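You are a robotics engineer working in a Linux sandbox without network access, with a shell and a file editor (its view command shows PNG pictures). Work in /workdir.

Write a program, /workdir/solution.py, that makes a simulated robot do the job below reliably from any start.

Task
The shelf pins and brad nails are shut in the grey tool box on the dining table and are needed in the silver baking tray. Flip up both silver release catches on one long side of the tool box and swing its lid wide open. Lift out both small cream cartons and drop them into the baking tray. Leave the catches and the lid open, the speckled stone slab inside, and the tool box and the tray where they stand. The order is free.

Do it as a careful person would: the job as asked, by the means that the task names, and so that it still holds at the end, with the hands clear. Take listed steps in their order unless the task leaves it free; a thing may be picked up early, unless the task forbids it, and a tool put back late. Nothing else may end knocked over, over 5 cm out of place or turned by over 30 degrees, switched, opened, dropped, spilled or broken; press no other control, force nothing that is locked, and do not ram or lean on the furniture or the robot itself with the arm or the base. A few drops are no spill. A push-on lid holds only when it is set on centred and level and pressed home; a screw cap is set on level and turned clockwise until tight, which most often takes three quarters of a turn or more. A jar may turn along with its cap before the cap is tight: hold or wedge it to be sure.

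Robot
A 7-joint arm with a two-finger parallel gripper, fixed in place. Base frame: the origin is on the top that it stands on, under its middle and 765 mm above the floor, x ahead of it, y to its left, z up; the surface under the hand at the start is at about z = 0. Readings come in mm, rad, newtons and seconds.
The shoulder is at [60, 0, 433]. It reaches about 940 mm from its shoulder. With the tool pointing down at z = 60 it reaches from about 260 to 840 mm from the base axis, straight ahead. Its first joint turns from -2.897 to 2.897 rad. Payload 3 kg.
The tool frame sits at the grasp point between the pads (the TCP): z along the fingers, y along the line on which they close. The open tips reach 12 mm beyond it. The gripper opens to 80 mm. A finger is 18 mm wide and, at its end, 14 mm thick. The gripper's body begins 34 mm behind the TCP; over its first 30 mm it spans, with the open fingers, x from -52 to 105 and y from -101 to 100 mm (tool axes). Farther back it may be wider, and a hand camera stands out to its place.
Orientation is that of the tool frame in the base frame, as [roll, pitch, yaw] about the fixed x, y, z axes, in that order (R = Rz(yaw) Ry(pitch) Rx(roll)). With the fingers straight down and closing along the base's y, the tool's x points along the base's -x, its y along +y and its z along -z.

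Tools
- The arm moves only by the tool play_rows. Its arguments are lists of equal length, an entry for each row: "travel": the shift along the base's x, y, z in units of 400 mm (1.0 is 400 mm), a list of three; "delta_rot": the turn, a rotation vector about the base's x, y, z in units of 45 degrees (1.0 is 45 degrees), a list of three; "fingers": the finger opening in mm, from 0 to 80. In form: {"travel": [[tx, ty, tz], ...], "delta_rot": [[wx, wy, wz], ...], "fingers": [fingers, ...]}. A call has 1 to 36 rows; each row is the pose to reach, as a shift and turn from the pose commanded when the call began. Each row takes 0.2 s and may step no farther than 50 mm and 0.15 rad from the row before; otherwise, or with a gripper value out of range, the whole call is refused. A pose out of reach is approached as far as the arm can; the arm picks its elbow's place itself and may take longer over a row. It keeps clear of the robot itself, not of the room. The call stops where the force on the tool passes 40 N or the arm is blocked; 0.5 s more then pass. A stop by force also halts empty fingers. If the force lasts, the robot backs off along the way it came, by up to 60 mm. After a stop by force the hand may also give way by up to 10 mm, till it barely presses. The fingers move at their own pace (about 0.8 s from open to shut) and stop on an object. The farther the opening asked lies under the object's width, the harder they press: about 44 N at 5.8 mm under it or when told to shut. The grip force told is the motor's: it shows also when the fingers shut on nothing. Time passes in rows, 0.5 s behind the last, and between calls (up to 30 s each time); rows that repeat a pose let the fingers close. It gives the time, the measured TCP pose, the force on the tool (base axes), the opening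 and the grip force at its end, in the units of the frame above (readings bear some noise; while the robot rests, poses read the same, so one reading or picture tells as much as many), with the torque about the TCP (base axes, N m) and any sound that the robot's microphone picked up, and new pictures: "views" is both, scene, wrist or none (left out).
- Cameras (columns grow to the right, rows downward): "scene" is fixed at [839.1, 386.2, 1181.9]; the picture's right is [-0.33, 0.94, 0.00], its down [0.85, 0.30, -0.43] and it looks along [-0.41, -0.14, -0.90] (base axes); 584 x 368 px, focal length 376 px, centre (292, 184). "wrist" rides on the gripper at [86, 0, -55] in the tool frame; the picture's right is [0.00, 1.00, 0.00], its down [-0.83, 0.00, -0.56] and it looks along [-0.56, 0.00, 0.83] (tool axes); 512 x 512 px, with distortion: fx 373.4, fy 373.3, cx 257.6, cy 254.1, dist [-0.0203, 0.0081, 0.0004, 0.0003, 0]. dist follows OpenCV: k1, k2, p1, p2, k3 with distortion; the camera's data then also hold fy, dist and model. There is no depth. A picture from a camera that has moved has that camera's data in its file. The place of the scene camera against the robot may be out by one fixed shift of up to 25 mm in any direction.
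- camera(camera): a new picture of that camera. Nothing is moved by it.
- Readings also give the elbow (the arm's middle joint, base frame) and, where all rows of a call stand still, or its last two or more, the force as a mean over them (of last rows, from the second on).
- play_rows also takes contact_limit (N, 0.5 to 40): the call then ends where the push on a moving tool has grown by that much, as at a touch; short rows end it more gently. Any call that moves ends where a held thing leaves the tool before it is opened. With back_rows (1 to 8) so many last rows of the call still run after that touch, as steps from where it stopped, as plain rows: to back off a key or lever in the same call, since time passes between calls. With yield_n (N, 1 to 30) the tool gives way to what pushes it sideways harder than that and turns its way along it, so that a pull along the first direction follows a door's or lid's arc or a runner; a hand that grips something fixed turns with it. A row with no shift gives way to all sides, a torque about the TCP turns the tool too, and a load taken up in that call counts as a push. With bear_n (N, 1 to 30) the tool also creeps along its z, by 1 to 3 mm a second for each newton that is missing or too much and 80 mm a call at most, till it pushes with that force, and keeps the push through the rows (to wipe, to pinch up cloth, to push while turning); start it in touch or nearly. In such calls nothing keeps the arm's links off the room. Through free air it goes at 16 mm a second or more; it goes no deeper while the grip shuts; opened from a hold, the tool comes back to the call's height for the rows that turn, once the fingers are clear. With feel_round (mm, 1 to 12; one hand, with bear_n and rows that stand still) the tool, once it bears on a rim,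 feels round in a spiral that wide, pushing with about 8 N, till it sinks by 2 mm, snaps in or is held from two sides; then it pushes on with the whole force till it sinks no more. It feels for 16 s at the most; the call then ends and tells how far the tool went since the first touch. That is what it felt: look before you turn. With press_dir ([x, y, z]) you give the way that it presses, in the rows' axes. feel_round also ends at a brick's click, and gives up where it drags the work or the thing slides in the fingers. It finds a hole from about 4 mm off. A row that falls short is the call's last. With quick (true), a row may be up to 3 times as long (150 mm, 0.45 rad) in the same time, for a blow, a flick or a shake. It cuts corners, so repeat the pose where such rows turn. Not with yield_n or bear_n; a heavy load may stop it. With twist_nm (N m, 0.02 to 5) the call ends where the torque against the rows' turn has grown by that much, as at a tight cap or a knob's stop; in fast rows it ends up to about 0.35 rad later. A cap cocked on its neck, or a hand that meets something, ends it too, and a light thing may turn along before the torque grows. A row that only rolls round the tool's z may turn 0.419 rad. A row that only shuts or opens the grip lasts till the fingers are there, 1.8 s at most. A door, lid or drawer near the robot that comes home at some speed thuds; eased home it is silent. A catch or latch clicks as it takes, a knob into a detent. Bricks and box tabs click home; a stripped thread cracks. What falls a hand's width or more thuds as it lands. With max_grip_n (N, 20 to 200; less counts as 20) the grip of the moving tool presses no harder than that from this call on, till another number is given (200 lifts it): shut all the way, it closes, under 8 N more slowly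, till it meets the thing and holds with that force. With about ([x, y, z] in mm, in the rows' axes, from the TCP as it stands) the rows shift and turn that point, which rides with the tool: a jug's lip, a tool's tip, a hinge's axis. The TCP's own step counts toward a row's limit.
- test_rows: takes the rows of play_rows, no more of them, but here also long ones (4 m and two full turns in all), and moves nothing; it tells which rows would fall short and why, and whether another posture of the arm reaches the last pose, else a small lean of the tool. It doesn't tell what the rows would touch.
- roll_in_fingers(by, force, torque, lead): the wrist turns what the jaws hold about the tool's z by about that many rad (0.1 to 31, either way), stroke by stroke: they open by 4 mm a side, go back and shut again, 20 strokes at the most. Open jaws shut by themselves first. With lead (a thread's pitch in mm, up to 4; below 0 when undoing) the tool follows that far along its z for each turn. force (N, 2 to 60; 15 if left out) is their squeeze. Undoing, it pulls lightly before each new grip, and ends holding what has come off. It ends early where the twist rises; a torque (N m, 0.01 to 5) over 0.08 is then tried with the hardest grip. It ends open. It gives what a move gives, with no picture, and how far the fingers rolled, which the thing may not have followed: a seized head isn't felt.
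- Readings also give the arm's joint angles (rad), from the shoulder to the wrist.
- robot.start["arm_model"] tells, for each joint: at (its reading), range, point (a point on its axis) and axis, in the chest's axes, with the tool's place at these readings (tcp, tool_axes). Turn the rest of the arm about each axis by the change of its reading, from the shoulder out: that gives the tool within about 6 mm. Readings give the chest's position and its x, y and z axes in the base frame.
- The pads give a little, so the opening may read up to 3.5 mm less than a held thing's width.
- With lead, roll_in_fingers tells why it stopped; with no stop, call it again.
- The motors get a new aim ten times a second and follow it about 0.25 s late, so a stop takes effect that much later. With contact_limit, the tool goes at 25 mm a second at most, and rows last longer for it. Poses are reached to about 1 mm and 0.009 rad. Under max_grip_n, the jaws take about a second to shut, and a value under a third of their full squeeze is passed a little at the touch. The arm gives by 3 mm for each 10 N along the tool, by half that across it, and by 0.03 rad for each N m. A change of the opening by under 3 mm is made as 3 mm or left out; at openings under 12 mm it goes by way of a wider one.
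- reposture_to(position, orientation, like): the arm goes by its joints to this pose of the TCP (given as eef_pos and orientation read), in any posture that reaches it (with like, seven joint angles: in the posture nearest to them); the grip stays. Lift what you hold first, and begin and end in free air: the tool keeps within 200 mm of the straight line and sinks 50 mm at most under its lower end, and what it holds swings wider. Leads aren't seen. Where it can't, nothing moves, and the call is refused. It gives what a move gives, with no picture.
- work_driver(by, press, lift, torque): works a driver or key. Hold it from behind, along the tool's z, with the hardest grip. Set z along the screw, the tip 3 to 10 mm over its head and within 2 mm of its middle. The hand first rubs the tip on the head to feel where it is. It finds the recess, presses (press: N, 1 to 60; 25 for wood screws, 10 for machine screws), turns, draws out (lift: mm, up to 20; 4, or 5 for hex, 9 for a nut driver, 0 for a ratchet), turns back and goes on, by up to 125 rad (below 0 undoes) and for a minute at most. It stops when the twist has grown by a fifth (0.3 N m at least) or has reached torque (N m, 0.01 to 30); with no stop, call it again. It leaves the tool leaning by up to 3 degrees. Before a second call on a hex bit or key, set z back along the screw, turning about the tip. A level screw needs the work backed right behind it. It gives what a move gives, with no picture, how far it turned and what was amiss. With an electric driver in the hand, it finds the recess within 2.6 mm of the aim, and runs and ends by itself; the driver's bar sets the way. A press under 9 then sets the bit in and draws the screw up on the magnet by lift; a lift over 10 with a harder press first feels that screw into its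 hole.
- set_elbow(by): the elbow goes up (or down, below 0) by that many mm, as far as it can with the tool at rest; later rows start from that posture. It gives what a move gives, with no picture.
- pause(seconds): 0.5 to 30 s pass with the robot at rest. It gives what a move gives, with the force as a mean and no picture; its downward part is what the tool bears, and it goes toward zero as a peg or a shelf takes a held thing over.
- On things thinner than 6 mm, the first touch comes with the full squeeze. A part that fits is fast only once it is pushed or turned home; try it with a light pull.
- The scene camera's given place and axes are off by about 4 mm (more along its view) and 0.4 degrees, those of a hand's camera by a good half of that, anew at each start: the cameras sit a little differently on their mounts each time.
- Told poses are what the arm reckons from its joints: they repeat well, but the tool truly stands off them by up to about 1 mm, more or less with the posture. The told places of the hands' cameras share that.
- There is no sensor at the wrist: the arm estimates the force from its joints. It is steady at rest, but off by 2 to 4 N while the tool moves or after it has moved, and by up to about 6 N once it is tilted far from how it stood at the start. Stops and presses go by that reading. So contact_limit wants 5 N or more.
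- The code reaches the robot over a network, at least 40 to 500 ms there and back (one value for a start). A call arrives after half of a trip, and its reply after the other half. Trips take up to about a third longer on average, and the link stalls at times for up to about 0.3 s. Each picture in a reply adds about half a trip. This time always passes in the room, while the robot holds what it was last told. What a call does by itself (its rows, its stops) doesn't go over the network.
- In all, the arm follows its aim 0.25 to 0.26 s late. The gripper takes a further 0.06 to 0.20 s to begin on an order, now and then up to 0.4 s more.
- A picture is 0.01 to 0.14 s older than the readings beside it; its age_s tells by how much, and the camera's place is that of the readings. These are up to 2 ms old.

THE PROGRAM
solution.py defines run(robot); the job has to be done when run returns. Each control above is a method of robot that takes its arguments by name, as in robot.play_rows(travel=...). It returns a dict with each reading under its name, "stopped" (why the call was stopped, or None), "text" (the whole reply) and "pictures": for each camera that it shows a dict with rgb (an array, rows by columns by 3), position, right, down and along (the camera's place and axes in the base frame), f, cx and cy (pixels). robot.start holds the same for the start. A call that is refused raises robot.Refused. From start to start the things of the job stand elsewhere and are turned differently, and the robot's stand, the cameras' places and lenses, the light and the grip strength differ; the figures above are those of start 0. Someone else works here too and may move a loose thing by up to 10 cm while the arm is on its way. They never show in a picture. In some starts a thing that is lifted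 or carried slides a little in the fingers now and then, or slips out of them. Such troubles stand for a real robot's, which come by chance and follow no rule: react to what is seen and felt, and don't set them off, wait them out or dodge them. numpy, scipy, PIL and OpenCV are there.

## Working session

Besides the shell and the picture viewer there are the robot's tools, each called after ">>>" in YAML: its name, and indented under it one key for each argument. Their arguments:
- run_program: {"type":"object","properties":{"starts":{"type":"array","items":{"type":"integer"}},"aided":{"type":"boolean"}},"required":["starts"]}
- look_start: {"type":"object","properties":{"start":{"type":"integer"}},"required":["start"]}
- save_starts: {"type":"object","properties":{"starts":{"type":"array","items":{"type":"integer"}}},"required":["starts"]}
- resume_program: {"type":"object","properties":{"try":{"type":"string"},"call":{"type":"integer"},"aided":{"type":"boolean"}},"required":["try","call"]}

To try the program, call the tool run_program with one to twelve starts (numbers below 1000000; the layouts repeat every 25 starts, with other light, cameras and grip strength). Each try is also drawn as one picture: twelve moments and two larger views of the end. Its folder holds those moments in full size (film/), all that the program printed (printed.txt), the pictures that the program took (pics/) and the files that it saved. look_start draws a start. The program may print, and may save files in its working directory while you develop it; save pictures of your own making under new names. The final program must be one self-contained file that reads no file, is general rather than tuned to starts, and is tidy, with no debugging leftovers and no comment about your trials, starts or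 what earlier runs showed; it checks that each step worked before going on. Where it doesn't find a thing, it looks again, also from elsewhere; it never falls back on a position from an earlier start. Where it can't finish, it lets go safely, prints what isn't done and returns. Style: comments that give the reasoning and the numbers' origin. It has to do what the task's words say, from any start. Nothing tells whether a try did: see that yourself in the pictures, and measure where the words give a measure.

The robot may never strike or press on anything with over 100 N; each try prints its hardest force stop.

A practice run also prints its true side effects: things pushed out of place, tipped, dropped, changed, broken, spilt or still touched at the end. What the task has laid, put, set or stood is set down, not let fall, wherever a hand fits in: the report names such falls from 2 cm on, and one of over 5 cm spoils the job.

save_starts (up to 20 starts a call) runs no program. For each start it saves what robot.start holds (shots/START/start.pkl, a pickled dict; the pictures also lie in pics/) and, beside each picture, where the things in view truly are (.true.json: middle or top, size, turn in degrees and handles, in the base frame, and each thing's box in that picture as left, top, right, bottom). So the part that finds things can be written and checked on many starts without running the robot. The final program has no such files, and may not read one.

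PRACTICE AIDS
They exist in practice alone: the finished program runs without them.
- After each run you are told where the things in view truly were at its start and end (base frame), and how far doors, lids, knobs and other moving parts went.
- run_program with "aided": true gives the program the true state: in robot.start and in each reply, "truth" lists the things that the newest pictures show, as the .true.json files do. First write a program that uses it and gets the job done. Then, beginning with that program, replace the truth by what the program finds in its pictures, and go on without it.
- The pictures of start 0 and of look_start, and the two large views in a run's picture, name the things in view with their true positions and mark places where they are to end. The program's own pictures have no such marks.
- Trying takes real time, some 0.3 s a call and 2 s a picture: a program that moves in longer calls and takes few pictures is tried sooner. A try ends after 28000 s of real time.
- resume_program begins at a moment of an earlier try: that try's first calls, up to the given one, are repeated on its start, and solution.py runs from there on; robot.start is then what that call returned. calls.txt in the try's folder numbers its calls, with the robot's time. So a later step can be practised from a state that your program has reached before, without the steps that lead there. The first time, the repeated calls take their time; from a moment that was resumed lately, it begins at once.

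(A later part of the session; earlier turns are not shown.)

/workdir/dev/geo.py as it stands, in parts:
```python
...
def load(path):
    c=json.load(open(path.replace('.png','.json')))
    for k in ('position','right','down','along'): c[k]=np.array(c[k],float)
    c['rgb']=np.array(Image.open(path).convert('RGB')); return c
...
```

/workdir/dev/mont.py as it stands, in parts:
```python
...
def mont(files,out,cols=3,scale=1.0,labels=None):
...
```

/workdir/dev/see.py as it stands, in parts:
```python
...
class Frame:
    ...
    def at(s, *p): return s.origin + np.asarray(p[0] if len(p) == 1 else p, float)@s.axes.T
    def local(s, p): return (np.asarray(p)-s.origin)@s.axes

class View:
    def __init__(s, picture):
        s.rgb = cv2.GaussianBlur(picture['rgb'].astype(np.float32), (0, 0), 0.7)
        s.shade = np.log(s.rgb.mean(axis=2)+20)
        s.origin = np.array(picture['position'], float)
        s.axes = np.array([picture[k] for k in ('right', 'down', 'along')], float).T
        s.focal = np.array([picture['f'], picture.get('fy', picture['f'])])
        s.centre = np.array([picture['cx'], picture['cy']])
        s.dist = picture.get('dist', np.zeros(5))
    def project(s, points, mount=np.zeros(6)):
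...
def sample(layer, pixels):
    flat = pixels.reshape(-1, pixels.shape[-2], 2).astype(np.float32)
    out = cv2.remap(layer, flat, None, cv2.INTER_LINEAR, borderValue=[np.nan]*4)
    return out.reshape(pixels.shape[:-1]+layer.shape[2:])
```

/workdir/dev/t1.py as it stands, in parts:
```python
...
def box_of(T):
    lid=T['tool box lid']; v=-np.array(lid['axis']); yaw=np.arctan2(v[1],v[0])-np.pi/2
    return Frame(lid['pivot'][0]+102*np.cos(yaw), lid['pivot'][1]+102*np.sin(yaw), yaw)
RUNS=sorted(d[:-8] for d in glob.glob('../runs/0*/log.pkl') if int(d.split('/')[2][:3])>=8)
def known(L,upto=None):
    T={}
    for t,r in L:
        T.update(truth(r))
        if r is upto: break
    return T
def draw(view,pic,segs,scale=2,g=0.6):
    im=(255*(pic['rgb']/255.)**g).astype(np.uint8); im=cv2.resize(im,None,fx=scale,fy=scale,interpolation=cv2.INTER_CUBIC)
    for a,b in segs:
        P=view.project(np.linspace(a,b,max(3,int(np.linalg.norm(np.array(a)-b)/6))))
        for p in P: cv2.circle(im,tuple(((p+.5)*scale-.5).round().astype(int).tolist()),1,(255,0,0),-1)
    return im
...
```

View /workdir/v/a.png

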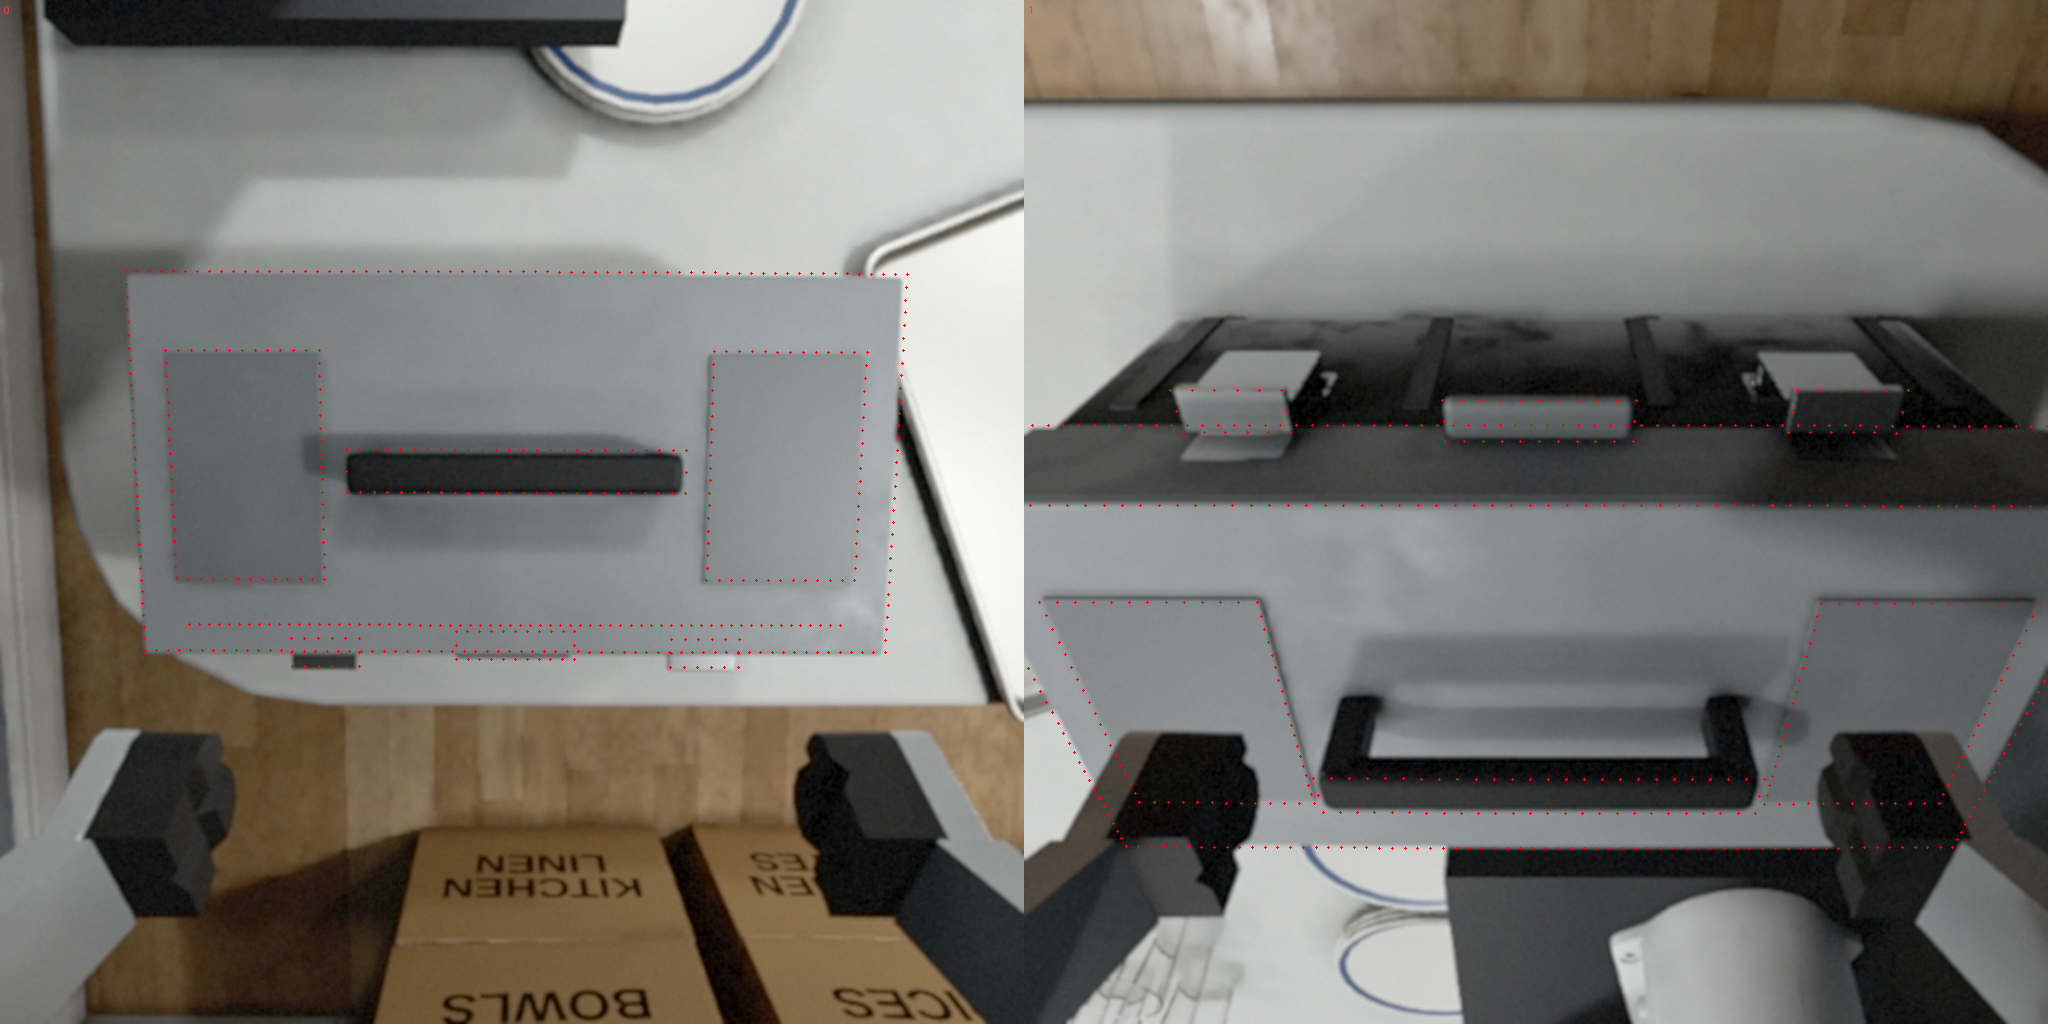

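```bash
cd /workdir/dev && cat >> see.py <<'EOF'

# A model is an array of short straight pieces of edge: rows of start (3), end (3), sign.
def line(start, end, sign=0, length=25.0):
    count = max(1, round(np.linalg.norm(np.subtract(end, start))/length))
    p = np.linspace(start, end, count+1)
    return np.c_[p[:-1], p[1:], np.full(count, sign)]

def rectangle(half_u, half_v, z, u=0.0, v=0.0, sign=0, corner=3.0, length=25.0):
    """sign: +1 brighter outside"""
    a, b = half_u-corner, half_v-corner
    sides = [((half_u, -b), (half_u, b)), ((a, half_v), (-a, half_v)), ((-half_u, b), (-half_u, -b)), ((-a, -half_v), (a, -half_v))]
    return np.vstack([line((u+p[0], v+p[1], z), (u+q[0], v+q[1], z), sign, length) for p, q in sides])

def search(view, model, centre, reach, cell, turn_step=4.0, count=3, contrast=0.04):
    """Best few frames near centre."""
    radius = int(np.linalg.norm(model[:, :2], axis=1).max()/cell)+4
    half = int(reach/cell)
    ticks = np.arange(-half-radius, half+radius+1)*cell
    x, y = np.meshgrid(centre[0]+ticks, centre[1]+ticks)
    fields = {}
    for z in set(model[:, 2]):
        pixels = view.project(np.dstack([x, y, np.full_like(x, z)]))
        size = np.linalg.norm(pixels[len(x)//2, len(x)//2+1]-pixels[len(x)//2, len(x)//2])
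        plan = sample(cv2.GaussianBlur(view.shade, (0, 0), 0.4*min(size, 8)), pixels)
        gy, gx = np.gradient(plan)
        g = np.nan_to_num(gx+1j*gy)
        g /= np.sqrt(np.abs(g)**2+contrast**2)
        for signed, f in ((True, g), (False, g*g)):
            fields[z, signed] = np.fft.fft2(cv2.GaussianBlur(f.astype(np.complex64).view(np.float32).reshape(*f.shape, 2), (0, 0), 0.8).view(np.complex64)[..., 0])
    start, end = model[:, 0]+1j*model[:, 1], model[:, 3]+1j*model[:, 4]
    points = np.linspace(start, end, 9)[1::2]
    outward = -1j*(end-start)/np.abs(end-start)
    yaws = np.radians(np.arange(-90, 90, turn_step))
    scores = []
    for yaw in yaws:
        turn = np.exp(1j*yaw); total = 0
        for (z, signed), f in fields.items():
            use = (model[:, 2] == z) & ((model[:, 6] != 0) == signed)
            if not use.any(): continue
            p = points[:, use]*turn/cell
            kernel = np.zeros(x.shape, np.complex64)
            w = outward[use]*turn*model[use, 6] if signed else (outward[use]*turn)**2
            np.add.at(kernel, (p.imag.round().astype(int), p.real.round().astype(int)), w)
            total = total+f*np.conj(np.fft.fft2(kernel))
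        scores.append(np.fft.ifft2(total).real[radius:-radius, radius:-radius]/points.size)
    best, which = np.max(scores, axis=0), np.argmax(scores, axis=0)
    found = []
    x, y = x[radius:-radius, radius:-radius], y[radius:-radius, radius:-radius]
    for _ in range(count):
        i = np.unravel_index(best.argmax(), best.shape)
        found.append((best[i], Frame(x[i], y[i], yaws[which[i]])))
        best[np.hypot(x-x[i], y-y[i]) < 0.4*radius*cell] = -1
    return found

def edges_near(view, model, frame, mount, span):
    """For each piece the nearest good edge."""
    along = view.project(frame.at(np.linspace(model[:, :3], model[:, 3:6], 7, axis=1)), mount)
    normal = (along[:, -1]-along[:, 0])[:, ::-1]*[-1, 1]
    normal /= np.linalg.norm(normal, axis=1, keepdims=True)+1e-9
    offsets = np.arange(-span-1, span+1.01, 0.5)
    profile = sample(view.shade, along[:, None]+offsets[:, None, None]*normal[:, None, None]).mean(axis=2)
    seen = np.isfinite(profile).all(axis=1)
    slope = np.nan_to_num(profile[:, 2:]-profile[:, :-2])
    slope = np.where(model[:, 6:] == 0, np.abs(slope), slope*model[:, 6:])
    peak = (slope[:, 1:-1] >= slope[:, 2:]) & (slope[:, 1:-1] > slope[:, :-2])
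    worth = np.where(peak, np.minimum(slope[:, 1:-1], 0.15)*(1-0.6*(offsets[2:-2]/span)**2), 0)
    k = worth.argmax(axis=1); rows = np.arange(len(model))
    a, b, c = (slope[rows, k+i] for i in range(3))
    offset = offsets[2+k]+0.25*(c-a)/np.maximum(2*b-a-c, 1e-6)
    strength = np.where(worth[rows, k] > 0, b, 0)
    return along[:, 3]+offset[:, None]*normal, normal, offset, strength, seen

MOUNT = np.array([1.5]*3+[0.004]*3)
def fit(sights, frame, spans=(12, 7, 4, 3), mount=np.zeros(6), free_mount=False, free_height=False):
    base = np.r_[frame.origin[:2], frame.yaw, frame.origin[2], mount]
    free = np.array([True]*3+[free_height]+[free_mount]*6)
    def unpack(values):
        full = base.copy(); full[free] = values
        return Frame(*full[:4]), full[4:]
    values = base[free]
    for span in spans:
        frame, mount = unpack(values)
        matches = []
        for view, model in sights:
            target, normal, offset, strength, seen = edges_near(view, model, frame, mount, span)
            use = seen & (strength > 0.012)
            matches.append((view, (model[use, :3]+model[use, 3:6])/2, target[use], normal[use], np.minimum(strength[use]/0.05, 1)))
        if sum(len(m[1]) for m in matches) < 6: return frame, mount, 0.0, 0.0
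        def misses(values):
            frame, mount = unpack(values)
            out = []
            for view, points, target, normal, weight in matches:
                miss = ((view.project(frame.at(points), mount)-target)*normal).sum(axis=1)
                out.append(weight*np.arcsinh(miss*4/span)*span/4 if 0 else weight*miss)
            return np.concatenate(out+[mount/MOUNT*free_mount])
        values = least_squares(misses, values, loss='cauchy', f_scale=span/4, x_scale='jac', max_nfev=30).x
    frame, mount = unpack(values)
    hits = total = shown = 0
    for view, model in sights:
        _, _, offset, strength, seen = edges_near(view, model, frame, mount, 3)
        hits += (seen & (strength > 0.012) & (np.abs(offset) < 1.5)).sum(); shown += seen.sum(); total += len(model)
    return frame, mount, hits/max(shown, 1), shown/total

HANDLE = rectangle(10, 78, 218, sign=1, length=12)
LID = np.vstack([rectangle(98.5, 198, 180), HANDLE])
LID_TOP = np.vstack([LID, rectangle(59, 39, 183, v=139), rectangle(59, 39, 183, v=-139)])
LID_FRONT = np.vstack([line((98.5, -150, 180), (98.5, 150, 180), -1), line((100, -80, 125), (100, -45, 125), -1, 12), line((100, 45, 125), (100, 80, 125), -1, 12),
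    line((116, -30, 135), (116, 30, 135), -1, 12), line((114, 35, 136), (104, 35, 136), -1, 4), line((104, -35, 136), (114, -35, 136), -1, 4),
    *[line((59, s*104, 183), (59, s*160, 183)) for s in (1, -1)], *[line((55, s*100, 183), (-40, s*100, 183)) for s in (1, -1)]])
TRAY = np.vstack([rectangle(195, 135, 18, corner=20), rectangle(184, 124, 4, corner=20)])
EOF
cat > t2.py <<'EOF'
from t1 import *
import pickle, json, time, sys
def wrapd(a): return (np.degrees(a)+90)%180-90
for s in range(25):
    r=pickle.load(open(f'../shots/{s}/start.pkl','rb'))
    T={t['name']:t for c in ('scene','wrist') for t in json.load(open(f'../shots/{s}/pics/000_{c}.true.json'))['things']}
    v=View(r['pictures']['scene']); t0=time.time(); out=f'{s:2d}'
    tr=T['baking tray']
    for model,F in ((LID,box_of(T)),(TRAY,Frame(*tr['centre'][:2],np.radians(tr['yaw'])))):
        out+=' |'
        for sc,f in search(v,model,(300,0),900,6):
            g,_,sup,sh=fit([(v,model)],f,spans=(5,3))
            out+=f' {sc:.2f} s{sup:.2f} d{np.linalg.norm(g.origin-F.origin):4.0f} a{wrapd(g.yaw-F.yaw):3.0f};'
    print(out,round(time.time()-t0,1))
EOF
python t2.py
```

```text
 0 | 0.75 s0.99 d  22 a  0; 0.41 s0.74 d 111 a  0; 0.39 s0.58 d 347 a -3; | 0.72 s0.90 d  22 a -0; 0.54 s0.58 d 556 a-86; 0.50 s0.57 d 687 a-85; 1.2
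 1 | 0.59 s0.97 d   5 a -0; 0.45 s0.76 d 200 a-90; 0.43 s0.73 d 272 a-89; | 0.70 s0.80 d   5 a  1; 0.53 s0.59 d 506 a-74; 0.48 s0.61 d 453 a-75; 1.1
 2 | 0.69 s0.97 d   7 a -0; 0.51 s0.76 d  97 a -0; 0.47 s0.65 d 410 a-90; | 0.81 s0.97 d   6 a  0; 0.55 s0.70 d 849 a-89; 0.51 s0.60 d 527 a-88; 1.1
 3 | 0.61 s0.99 d  22 a  0; 0.42 s0.58 d 294 a 88; 0.41 s0.76 d  85 a -0; | 0.80 s0.97 d  24 a -0; 0.47 s0.52 d 467 a 54; 0.47 s0.55 d 576 a 54; 1.2
 4 | 0.54 s0.96 d  30 a -0; 0.41 s0.59 d 502 a  0; 0.38 s0.31 d 729 a 88; | 0.86 s0.88 d  32 a  0; 0.56 s0.58 d 632 a 87; 0.48 s0.50 d 129 a -1; 1.2
 5 | 0.72 s0.99 d  18 a  0; 0.42 s0.63 d 454 a-89; 0.41 s0.61 d  97 a  0; | 0.72 s0.86 d  17 a -0; 0.56 s0.57 d 492 a-85; 0.55 s0.73 d 777 a-87; 1.2
 6 | 0.55 s0.95 d  12 a  0; 0.38 s0.51 d 276 a -4; 0.38 s0.62 d 373 a-90; | 0.65 s0.98 d  11 a  0; 0.50 s0.67 d 612 a-89; 0.47 s0.53 d 521 a-87; 1.2
 7 | 0.60 s0.89 d  13 a  0; 0.45 s0.54 d 231 a -6; 0.40 s0.73 d  88 a  0; | 0.51 s0.65 d 441 a 68; 0.48 s0.92 d  11 a  0; 0.41 s0.56 d 601 a 67; 1.2
 8 | 0.65 s1.00 d  15 a -0; 0.45 s0.49 d 321 a 89; 0.42 s0.64 d 357 a-89; | 0.73 s0.83 d  14 a -0; 0.55 s0.50 d 496 a 87; 0.54 s0.38 d 612 a 89; 1.1
 9 | 0.58 s0.97 d  29 a -0; 0.41 s0.72 d 277 a -3; 0.39 s0.50 d 274 a-88; | 0.77 s0.88 d  27 a  0; 0.53 s0.43 d 675 a -2; 0.49 s0.64 d 680 a -4; 1.1
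10 | 0.66 s0.92 d  13 a -0; 0.45 s0.61 d 276 a 90; 0.39 s0.62 d  93 a -0; | 0.79 s0.99 d  15 a  1; 0.48 s0.51 d 442 a -7; 0.43 s0.55 d 565 a -6; 1.1
11 | 0.58 s0.91 d   9 a -0; 0.44 s0.65 d 838 a -2; 0.39 s0.50 d  95 a -0; | 0.81 s0.74 d   9 a  0; 0.50 s0.60 d 749 a-40; 0.45 s0.67 d 635 a-83; 1.1
12 | 0.54 s0.92 d  12 a -0; 0.35 s0.64 d 473 a 90; 0.35 s0.75 d 473 a-45; | 0.69 s0.77 d   7 a -0; 0.46 s0.60 d 672 a-19; 0.38 s0.63 d 776 a 71; 1.2
13 | 0.55 s0.96 d  20 a  0; 0.40 s0.72 d  95 a -0; 0.37 s0.50 d 137 a  0; | 0.61 s0.74 d  29 a -1; 0.50 s0.67 d 657 a 71; 0.46 s0.53 d 601 a 71; 1.2
14 | 0.74 s0.99 d  18 a  0; 0.45 s0.59 d  85 a  1; 0.39 s0.61 d 430 a-83; | 0.78 s0.84 d  11 a  1; 0.59 s0.74 d 702 a-90; 0.49 s0.27 d 338 a-90; 1.2
15 | 0.65 s0.85 d  19 a -1; 0.42 s0.56 d 364 a-88; 0.41 s0.74 d 355 a-89; | 0.59 s0.87 d  13 a -0; 0.49 s0.67 d 436 a-89; 0.49 s0.73 d 639 a-87; 1.2
16 | 0.72 s0.96 d  17 a -0; 0.41 s0.62 d 111 a -1; 0.38 s0.53 d 287 a 90; | 0.71 s0.73 d  17 a -1; 0.53 s0.48 d 565 a 84; 0.46 s0.44 d 569 a 88; 1.2
17 | 0.66 s0.85 d  14 a -0; 0.42 s0.38 d 101 a -4; 0.39 s0.69 d  89 a -0; | 0.67 s0.75 d  13 a  0; 0.59 s0.69 d 811 a  9; 0.56 s0.51 d 701 a  8; 1.2
18 | 0.73 s0.99 d  18 a  0; 0.50 s0.74 d  97 a  1; 0.44 s0.69 d 101 a  0; | 0.74 s0.83 d  21 a -0; 0.56 s0.81 d 774 a  5; 0.50 s0.34 d 472 a  4; 1.1
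19 | 0.57 s0.78 d  12 a  0; 0.42 s0.65 d 333 a-90; 0.40 s0.62 d 280 a-90; | 0.66 s0.74 d  18 a -0; 0.49 s0.53 d 751 a-89; 0.41 s0.61 d 565 a-89; 1.1
20 | 0.58 s0.93 d  14 a  0; 0.40 s0.68 d  89 a -1; 0.40 s0.62 d 429 a-88; | 0.79 s0.90 d  12 a -0; 0.55 s0.77 d 804 a-88; 0.49 s0.59 d 684 a-89; 1.1
21 | 0.51 s0.80 d  16 a -0; 0.46 s0.49 d 755 a -2; 0.41 s0.70 d 849 a -2; | 0.80 s0.78 d  20 a  1; 0.44 s0.55 d 482 a -4; 0.43 s0.47 d  97 a  1; 1.1
22 | 0.64 s0.97 d  23 a  0; 0.47 s0.69 d 100 a -0; 0.40 s0.59 d 393 a-80; | 0.72 s0.76 d  29 a  0; 0.47 s0.59 d 679 a-81; 0.47 s0.62 d 542 a  8; 1.2
23 | 0.76 s0.97 d  22 a  0; 0.47 s0.78 d  95 a  0; 0.44 s0.66 d 826 a-66; | 0.81 s0.83 d  20 a -0; 0.58 s0.76 d 692 a 48; 0.50 s0.39 d 530 a 48; 1.1
24 | 0.59 s0.92 d  11 a  0; 0.40 s0.69 d 101 a -0; 0.38 s0.76 d 394 a-90; | 0.54 s0.60 d 704 a-74; 0.52 s0.74 d   2 a  1; 0.51 s0.38 d 612 a-74; 1.2
```

```bash
cd /workdir/dev && cat > t3.py <<'EOF'
from t1 import *
ims=[]
for d in ('010_start4','010_start9','010_start7','009_start3'):
    L=log('../runs/'+d); T=known(L); tr=T['baking tray']; F=Frame(*tr['centre'][:2],np.radians(tr['yaw']))
    r=[r for t,r in L if t=='tray' and r.get('pictures')][0]
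    for cam in ('wrist','scene'):
        v=View(r['pictures'][cam]); x,y=np.meshgrid(np.arange(-230,230,1.),np.arange(-170,170,1.))
        im=np.nan_to_num(sample(v.rgb,v.project(F.at(np.dstack([x,y,x*0+16]))))).astype(np.uint8).copy()
        for a in range(-190,191,10):
            for b in (-135,135): im[b+170,a+230]=(255,0,0)
        for b in range(-130,131,10):
            for a in (-195,195): im[b+170,a+230]=(255,0,0)
        ims.append(im)
mont(ims,'../v/a.png',4,1.05)
EOF
python t3.py
```

```text
(no output)
```

View /workdir/v/a.png

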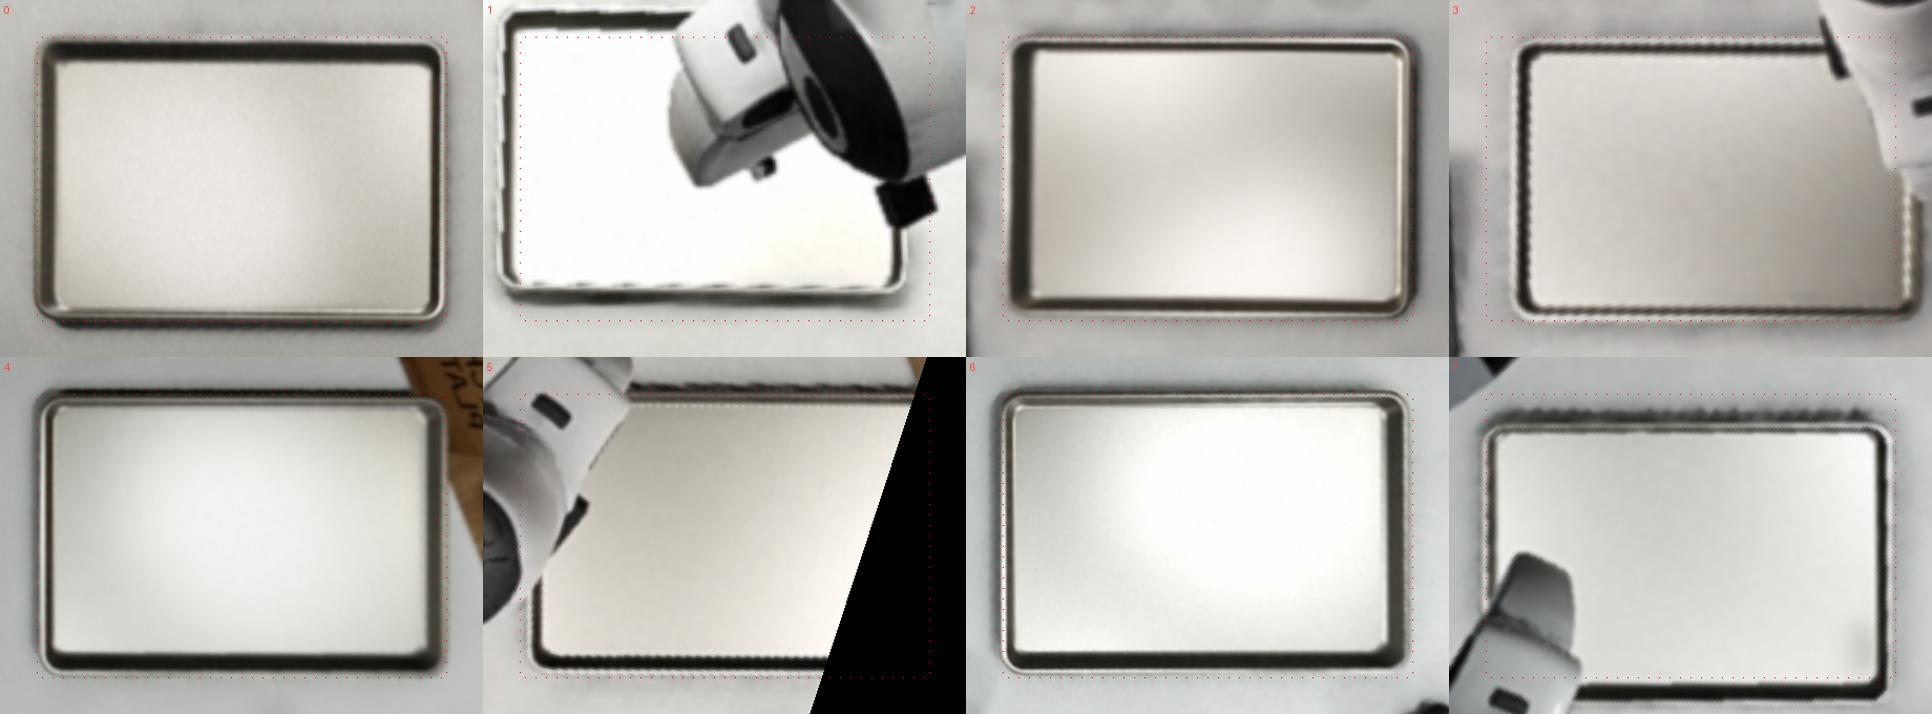

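```bash
cd /workdir/dev && sed -i 's/^TRAY = .*/TRAY = np.vstack([rectangle(193, 133, 18, corner=20), rectangle(180, 120, 6, corner=15, sign=-1)])/' see.py && python t2.py | awk -F'|' '{print $1,$3}' | awk '{printf "%s %s %s %s%s | %s %s\n",$1,$2,$3,$4,$5,$8,$9}' | paste - - - ; cat > t4.py <<'EOF'
from t1 import *
def wrapd(a): return (np.degrees(a)+90)%180-90
rng=np.random.default_rng(0)
for d in RUNS:
    L=log(d); 
    top=[r for t,r in L if t=='top' and r.get('pictures')][0]; fr=[r for t,r in L if t=='front' and r.get('pictures')][0]
    B=box_of(known(L,top)); a,b=View(top['pictures']['wrist']),View(fr['pictures']['wrist'])
    c=search(a,LID,B.origin+[30,-20,0],150,4,3,count=2); f=c[0][1]
    f,_,s1,h1=fit([(a,LID_TOP)],f)
    g,m,s2,h2=fit([(a,LID_TOP),(b,LID_FRONT)],f,free_mount=True)
    _,_,s3,h3=fit([(b,LID_FRONT)],g,mount=m,spans=())
    out=f'{d[8:]:12s} {c[0][0]:.2f} {c[1][0]:.2f} top {B.local(f.origin)[:2].round(1)} {wrapd(f.yaw-B.yaw):.1f} s{s1:.2f} joint {B.local(g.origin)[:2].round(1)} {wrapd(g.yaw-B.yaw):.1f} s{s2:.2f} front{s3:.2f} m{m[:3].round(1)}{np.degrees(m[3:]).round(2)}'
    tr=known(L)['baking tray']; F=Frame(*tr['centre'][:2],np.radians(tr['yaw']))
    R=[r for t,r in L if t=='tray' and r.get('pictures')]
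    for r in R[:1]+R[-1:]:
        v=View(r['pictures']['wrist']); c=search(v,TRAY,F.origin+[30,-20,0],200,5,3,count=2)
        f,_,s,h=fit([(v,TRAY)],c[0][1],mount=m,spans=(5,3))
        out+=f' | {c[0][0]:.2f} {c[1][0]:.2f} d{np.linalg.norm(f.origin-F.origin):.0f} s{s:.2f}'
    print(out)
EOF
python t4.py
```

```text
0 0.73 s0.86 d22 | 0.46 s0.49	1 0.64 s0.76 d3 | 0.48 s0.58	2 0.79 s0.91 d6 | 0.41 s0.48
3 0.79 s0.91 d25 | 0.44 s0.49	4 0.85 s0.85 d34 | 0.50 s0.60	5 0.72 s0.79 d19 | 0.54 s0.58
6 0.62 s0.75 d13 | 0.45 s0.65	7 0.48 s0.75 d7 | 0.46 s0.58	8 0.66 s0.74 d18 | 0.45 s0.47
9 0.70 s0.81 d29 | 0.54 s0.49	10 0.77 s0.84 d14 | 0.40 s0.45	11 0.79 s0.65 d14 | 0.44 s0.41
12 0.69 s0.84 d13 | 0.35 s0.30	13 0.63 s0.92 d24 | 0.46 s0.50	14 0.74 s0.70 d11 | 0.41 s0.44
15 0.59 s0.84 d5 | 0.49 s0.69	16 0.73 s0.75 d20 | 0.46 s0.53	17 0.66 s0.63 d11 | 0.58 s0.51
18 0.72 s0.75 d22 | 0.49 s0.41	19 0.69 s0.75 d14 | 0.39 s0.45	20 0.79 s0.66 d14 | 0.48 s0.51
21 0.76 s0.74 d17 | 0.43 s0.48	22 0.71 s0.82 d26 | 0.43 s0.65	23 0.81 s0.76 d22 | 0.45 s0.49
24 0.55 s0.67 d19 | 0.53 s0.59		
008_start0   0.72 0.38 top [-0.5 -2.6] 0.2 s0.94 joint [0.2 0.5] 0.3 s0.94 front0.85 m[ 2.4  1.1 -1.7][ 0.03  0.13 -0.  ] | 0.85 0.42 d3 s0.55 | 0.83 0.42 d2 s0.60
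008_start6   0.61 0.37 top [ 0.4 -1.9] -0.1 s0.95 joint [ 2.1 -0.3] -0.1 s0.92 front0.85 m[1.5 2.1 0.2][ 0.06  0.02 -0.08] | 0.71 0.39 d4 s0.74 | 0.71 0.39 d4 s0.75
009_start1   0.70 0.46 top [2.4 0.7] 0.2 s0.85 joint [0.9 0.3] 0.2 s0.94 front0.85 m[ 0.4 -0.5  2.6][ 0.2  -0.01 -0.02] | 0.89 0.45 d1 s0.77 | 0.84 0.48 d2 s0.80
009_start2   0.71 0.46 top [-1.3 -1.7] 0.2 s0.93 joint [ 1.1 -1. ] 0.3 s0.93 front0.82 m[0.5 2.4 2.4][ 0.03  0.09 -0.11] | 0.87 0.45 d9 s0.59 | 0.85 0.44 d9 s0.60
009_start3   0.72 0.37 top [-3.  -0.6] 0.2 s0.67 joint [2.2 0.2] -0.1 s0.93 front0.79 m[0.1 4.9 4.2][ 0.02  0.01 -0.03] | 0.84 0.42 d3 s0.91 | 0.81 0.39 d2 s0.86
009_start6   0.61 0.37 top [ 0.4 -1.9] -0.1 s0.95 joint [ 2.1 -0.3] -0.1 s0.93 front0.85 m[1.5 2.1 0.1][ 0.06  0.02 -0.08] | 0.71 0.39 d4 s0.75 | 0.62 0.42 d6 s0.61
010_start10  0.68 0.36 top [-2.6 -2.1] 0.7 s0.95 joint [ 0.3 -1.2] 0.7 s0.87 front0.74 m[0.6 4.2 2. ][ 0.24  0.07 -0.04] | 0.82 0.45 d7 s0.56 | 0.80 0.41 d6 s0.56
010_start11  0.68 0.39 top [-0.7 -3.7] -0.2 s0.93 joint [ 1.8 -0.7] -0.2 s0.94 front0.85 m[ 2.8  3.2 -0.6][ 0.09  0.03 -0.03] | 0.85 0.45 d8 s0.58 | 0.84 0.42 d3 s0.83
010_start12  0.65 0.31 top [-2.5 -1.4] 0.3 s0.91 joint [ 1.7 -0.9] 0.3 s0.91 front0.82 m[1.2 4.3 2.3][ 0.04 -0.03 -0.1 ] | 0.83 0.40 d3 s0.70 | 0.80 0.35 d4 s0.81
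010_start4   0.75 0.39 top [ 0.3 -3.4] -0.2 s0.72 joint [ 0.5 -1.1] 0.1 s0.93 front0.85 m[1.6 0.9 3.4][ 0.15  0.03 -0.11] | 0.88 0.49 d3 s0.78 | 0.88 0.44 d3 s0.85
010_start5   0.66 0.40 top [0.1 0.6] 0.2 s0.92 joint [ 0.6 -0.6] 0.2 s0.88 front0.85 m[-0.6  0.7  0.9][ 0.03 -0.03  0.02] | 0.87 0.41 d3 s0.91 | 0.87 0.38 d3 s0.91
010_start7   0.65 0.34 top [ 1.4 -1.2] -0.0 s0.94 joint [ 0.8 -0.5] 0.1 s0.91 front0.85 m[ 0.5  0.5 -0.3][ 0.15  0.04 -0.12] | 0.80 0.43 d6 s0.62 | 0.78 0.41 d4 s0.67
010_start8   0.69 0.37 top [-0.1 -2. ] -0.2 s0.92 joint [0.7 0.2] -0.0 s0.96 front0.85 m[ 2.1  1.4 -2.1][ 0.04  0.04 -0.09] | 0.87 0.50 d6 s0.65 | 0.86 0.45 d6 s0.66
010_start9   0.68 0.41 top [-1.7  1.9] 0.2 s0.92 joint [0.5 0.8] 0.2 s0.89 front0.77 m[-0.3  1.6 -0. ][-0.09 -0.09 -0.05] | 0.78 0.32 d4 s0.64 | 0.78 0.32 d4 s0.70
```

```bash
cd /workdir/dev && cat > t5.py <<'EOF'
from t1 import *
names='hu hv z pu pv0 pv1 pz Hu Hv Hz lowu lipu lipv'.split()
x0=np.array([98.5,198,180,59,100,178,183,10,78,218,100,116,35.])
def models(x):
    hu,hv,z,pu,pv0,pv1,pz,Hu,Hv,Hz,lowu,lipu,lipv=x
    def rect(a,b,z,v=0,sign=0,n=(4,4)):
        sides=[((a,-b+3),(a,b-3)),((a-3,b),(-a+3,b)),((-a,b-3),(-a,-b+3)),((-a+3,-b),(a-3,-b))]
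        return np.vstack([ln((p[0],v+p[1],z),(q[0],v+q[1],z),sign,n[i%2]) for i,(p,q) in enumerate(sides)])
    def ln(s,e,sign,n):
        p=np.linspace(s,e,n+1); return np.c_[p[:-1],p[1:],np.full(n,sign)]
    top=[rect(hu,hv,z,n=(16,8)),rect(Hu,Hv,Hz,sign=1,n=(12,1))]+[rect(pu,(pv1-pv0)/2,pz,v=s*(pv1+pv0)/2,n=(3,4)) for s in (1,-1)]
    fr=[ln((hu,-150,z),(hu,150,z),-1,12),ln((lowu,-80,125),(lowu,-45,125),-1,3),ln((lowu,45,125),(lowu,80,125),-1,3),ln((lipu,-30,135),(lipu,30,135),-1,5),
        ln((114,lipv,136),(104,lipv,136),-1,2),ln((104,-lipv,136),(114,-lipv,136),-1,2)]+[ln((pu,s*104,pz),(pu,s*160,pz),0,2) for s in (1,-1)]+[ln((55,s*pv0,pz),(-40,s*pv0,pz),0,4) for s in (1,-1)]+[ln((-hu,-60,z),(-hu,60,z),0,4)]
    return top,fr
D=[]
for d in RUNS:
    L=log(d); top=[r for t,r in L if t=='top' and r.get('pictures')][0]; fr=[r for t,r in L if t=='front' and r.get('pictures')][0]
    B=box_of(known(L,top)); a,b=View(top['pictures']['wrist']),View(fr['pictures']['wrist'])
    M=[np.vstack(m) for m in models(x0)]
    g,m,s2,h2=fit([(a,M[0]),(b,M[1])],B,free_mount=True)
    mm=[]
    for v,mod in zip((a,b),M):
        t,n,o,s,seen=edges_near(v,mod,g,m,3); mm.append((v,t,n,seen&(s>0.012),o,s))
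    D.append((B,mm,m))
for k,grp in enumerate(models(x0)):
    i=0
    for g in grp:
        O=np.array([mm[k][4][i:i+len(g)] for _,mm,_ in D]);U=np.array([mm[k][3][i:i+len(g)] for _,mm,_ in D]);S=np.array([mm[k][5][i:i+len(g)] for _,mm,_ in D]); i+=len(g)
        print(k,g[0,:3],f'use {U.mean():.2f} off {np.median(O[U]):.2f} sd {O[U].std():.2f} str {np.median(S):.3f}')
def res(x):
    M=[np.vstack(m) for m in models(x[:13])]; out=[(x[:13]-x0)/3]
    for j,(B,mm,_) in enumerate(D):
        p=x[13+9*j:22+9*j]; F=Frame(B.origin[0]+p[6],B.origin[1]+p[7],B.yaw+p[8]); out+= [p[:6]/MOUNT,p[6:]/[.5,.5,.003]]
        for mod,(v,t,n,use,_,_) in zip(M,mm): out.append(((v.project(F.at((mod[:,:3]+mod[:,3:6])/2),p[:6])-t)*n).sum(1)[use])
    return np.concatenate(out)
x=np.r_[x0,np.concatenate([np.r_[m,0,0,0] for _,_,m in D])]
s=least_squares(res,x,loss='soft_l1',f_scale=0.7,x_scale='jac',max_nfev=25)
print(dict(zip(names,s.x[:13].round(1).tolist()))); P=s.x[13:].reshape(-1,9); P[:,[3,4,5,8]]*=57.3
print(P.mean(0).round(2),P.std(0).round(2))
EOF
python t5.py
```

```text
0 [  98.5 -195.   180. ] use 1.00 off 0.10 sd 0.71 str 0.118
0 [ 10. -75. 218.] use 1.00 off -0.48 sd 0.41 str 0.423
0 [ 59. 103. 183.] use 0.99 off 0.40 sd 0.79 str 0.078
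0 [  59. -175.  183.] use 1.00 off 0.58 sd 0.49 str 0.072
1 [  98.5 -150.   180. ] use 1.00 off 0.23 sd 0.47 str 0.209
1 [100. -80. 125.] use 0.98 off -2.68 sd 0.27 str 0.286
1 [100.  45. 125.] use 1.00 off -2.36 sd 0.25 str 0.277
1 [116. -30. 135.] use 1.00 off -0.07 sd 0.28 str 0.365
1 [114.  35. 136.] use 1.00 off 0.15 sd 0.19 str 0.579
1 [104. -35. 136.] use 1.00 off -0.70 sd 0.58 str 0.308
1 [ 59. 104. 183.] use 1.00 off 0.02 sd 0.59 str 0.194
1 [  59. -104.  183.] use 1.00 off -0.01 sd 0.24 str 0.202
1 [ 55. 100. 183.] use 1.00 off -0.46 sd 0.30 str 0.233
1 [  55. -100.  183.] use 1.00 off 0.14 sd 0.66 str 0.050
1 [-98.5 -60.  180. ] use 1.00 off -0.11 sd 0.57 str 0.239
{'hu': 99.6, 'hv': 198.9, 'z': 177.7, 'pu': 60.2, 'pv0': 100.7, 'pv1': 179.6, 'pz': 181.4, 'Hu': 9.6, 'Hv': 79.5, 'Hz': 214.5, 'lowu': 100.3, 'lipu': 118.4, 'lipv': 34.8}
[ 1.14  0.8   0.09  0.07  0.   -0.   -0.03 -0.22  0.06] [0.71 1.31 1.78 0.1  0.09 0.13 0.61 0.58 0.09]
```

```bash
cd /workdir/dev && python - <<'EOF'
s=open('see.py').read()
s=s[:s.index("HANDLE = ")]+'''HANDLE = rectangle(9.5, 79.5, 215, sign=1, length=12)
LID = np.vstack([rectangle(99.5, 199, 178), HANDLE])
LID_TOP = np.vstack([LID, *[rectangle(60, 39.5, 181.5, v=v) for v in (-140, 140)]])
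LID_FRONT = np.vstack([line((99.5, -150, 178), (99.5, 150, 178), -1), line((-99.5, -60, 178), (-99.5, 60, 178)),
    line((100.5, -80, 125), (100.5, -45, 125), -1, 12), line((100.5, 45, 125), (100.5, 80, 125), -1, 12),
    line((118.5, -30, 135), (118.5, 30, 135), -1, 12), line((114, 35, 136), (104, 35, 136), -1, 4), line((104, -35, 136), (114, -35, 136), -1, 4),
    *[line((60, s*104, 181.5), (60, s*160, 181.5)) for s in (1, -1)], *[line((55, s*100.5, 181.5), (-40, s*100.5, 181.5)) for s in (1, -1)]])
'''+s[s.index("TRAY = "):]
s=s.replace("s.centre = np.array([picture['cx'], picture['cy']])","s.centre = np.array([picture['cx'], picture['cy']])-0.5")
open('see.py','w').write(s)
EOF
python t4.py | cut -c1-135; cat > t6.py <<'EOF'
from t1 import *
ims=[]
shut=[s for v in (-112,112) for s in rect(8.5,20,139,u=112,v=v)]
opn=[s for v in (-112,112) for s in rect(20,20,82,u=131,v=v)]
for d in ('010_start4','010_start9','010_start11','009_start3'):
    L=log('../runs/'+d)
    r=[r for t,r in L if t=='front' and r.get('pictures')][-1]; B=box_of(known(L,r)); p=r['pictures']['wrist']
    ims.append(draw(View(p),p,[(B.at(a),B.at(b)) for a,b in shut+opn])[150:520])
    r=[r for t,r in L if t=='top' and r.get('pictures')][-1]; p=r['pictures']['wrist']
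    ims.append(draw(View(p),p,[(B.at(a),B.at(b)) for a,b in opn+rect(100,200,124)+rect(80,100,24)])[260:740])
mont(ims,'../v/a.png',2,0.9)
EOF
python t6.py
```

```text
008_start0   0.73 0.38 top [ 0.1 -1.8] 0.2 s0.88 joint [-0.8  0.7] 0.2 s0.99 front1.00 m[ 2.2 -0.  -2.6][0.1  0.11 0.02] | 0.85 0.42 d3
008_start6   0.64 0.39 top [ 1.  -1.2] -0.1 s0.98 joint [ 1. -0.] -0.0 s1.00 front1.00 m[ 0.7  1.3 -0.6][ 0.2   0.07 -0.08] | 0.72 0.40
009_start1   0.71 0.46 top [3.3 1. ] 0.2 s0.91 joint [-0.2  0.3] 0.2 s0.99 front1.00 m[ 0.1 -1.6  1.6][ 0.29 -0.02 -0.02] | 0.88 0.46 d
009_start2   0.71 0.46 top [-0.5 -1.2] 0.1 s0.98 joint [ 0.3 -0.9] 0.3 s0.97 front0.98 m[0.3 0.7 1.4][ 0.01  0.05 -0.15] | 0.86 0.45 d5
009_start3   0.68 0.36 top [-2.3 -0.4] -0.1 s0.87 joint [1.3 0.2] -0.1 s0.98 front0.95 m[0.1 3.3 3.3][-0.01 -0.07 -0.05] | 0.85 0.41 d3
009_start6   0.64 0.39 top [ 1.  -1.2] -0.1 s0.98 joint [ 0.9 -0.1] -0.0 s1.00 front1.00 m[ 0.8  1.4 -0.7][ 0.22  0.05 -0.1 ] | 0.72 0.
010_start10  0.68 0.36 top [-1.7 -1.6] 0.6 s0.95 joint [-0.5 -0.9] 0.7 s0.95 front0.98 m[0.3 2.3 0.9][ 0.18  0.04 -0.03] | 0.82 0.45 d7
010_start11  0.66 0.38 top [-0.  -2.8] -0.1 s0.92 joint [ 0.8 -0.5] -0.1 s0.98 front1.00 m[ 1.7  2.3 -1.5][ 0.21  0.11 -0.07] | 0.85 0.
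010_start12  0.65 0.31 top [-1.8 -1.2] 0.2 s0.95 joint [ 0.6 -0.8] 0.3 s0.99 front1.00 m[0.7 3.3 1.3][ 0.14 -0.03 -0.12] | 0.83 0.39 d4
010_start4   0.75 0.39 top [ 1.2 -3. ] -0.0 s0.87 joint [-0.6 -1. ] 0.0 s0.99 front1.00 m[1.4 0.1 2.6][ 0.32 -0.01 -0.08] | 0.88 0.49 d
010_start5   0.68 0.40 top [0.8 0.9] 0.2 s0.96 joint [-0.4 -0.5] 0.1 s0.99 front1.00 m[-0.4 -0.1 -0.1][ 0.17 -0.13  0.04] | 0.87 0.41 d
010_start7   0.68 0.35 top [ 2.  -0.6] 0.0 s0.94 joint [-0.4 -0.6] 0.2 s0.93 front0.95 m[ 0.2  0.4 -1.5][ 0.41  0.   -0.21] | 0.80 0.43
010_start8   0.72 0.37 top [ 0.5 -1.2] -0.2 s0.93 joint [-0.3  0.3] -0.1 s0.99 front1.00 m[ 1.6  0.6 -2.8][ 0.2   0.05 -0.06] | 0.87 0.
010_start9   0.68 0.40 top [-1.   2.5] 0.2 s0.93 joint [-0.6  0.9] 0.2 s0.95 front0.93 m[-0.6  1.1 -0.9][ 0.11 -0.13 -0.03] | 0.79 0.32
```

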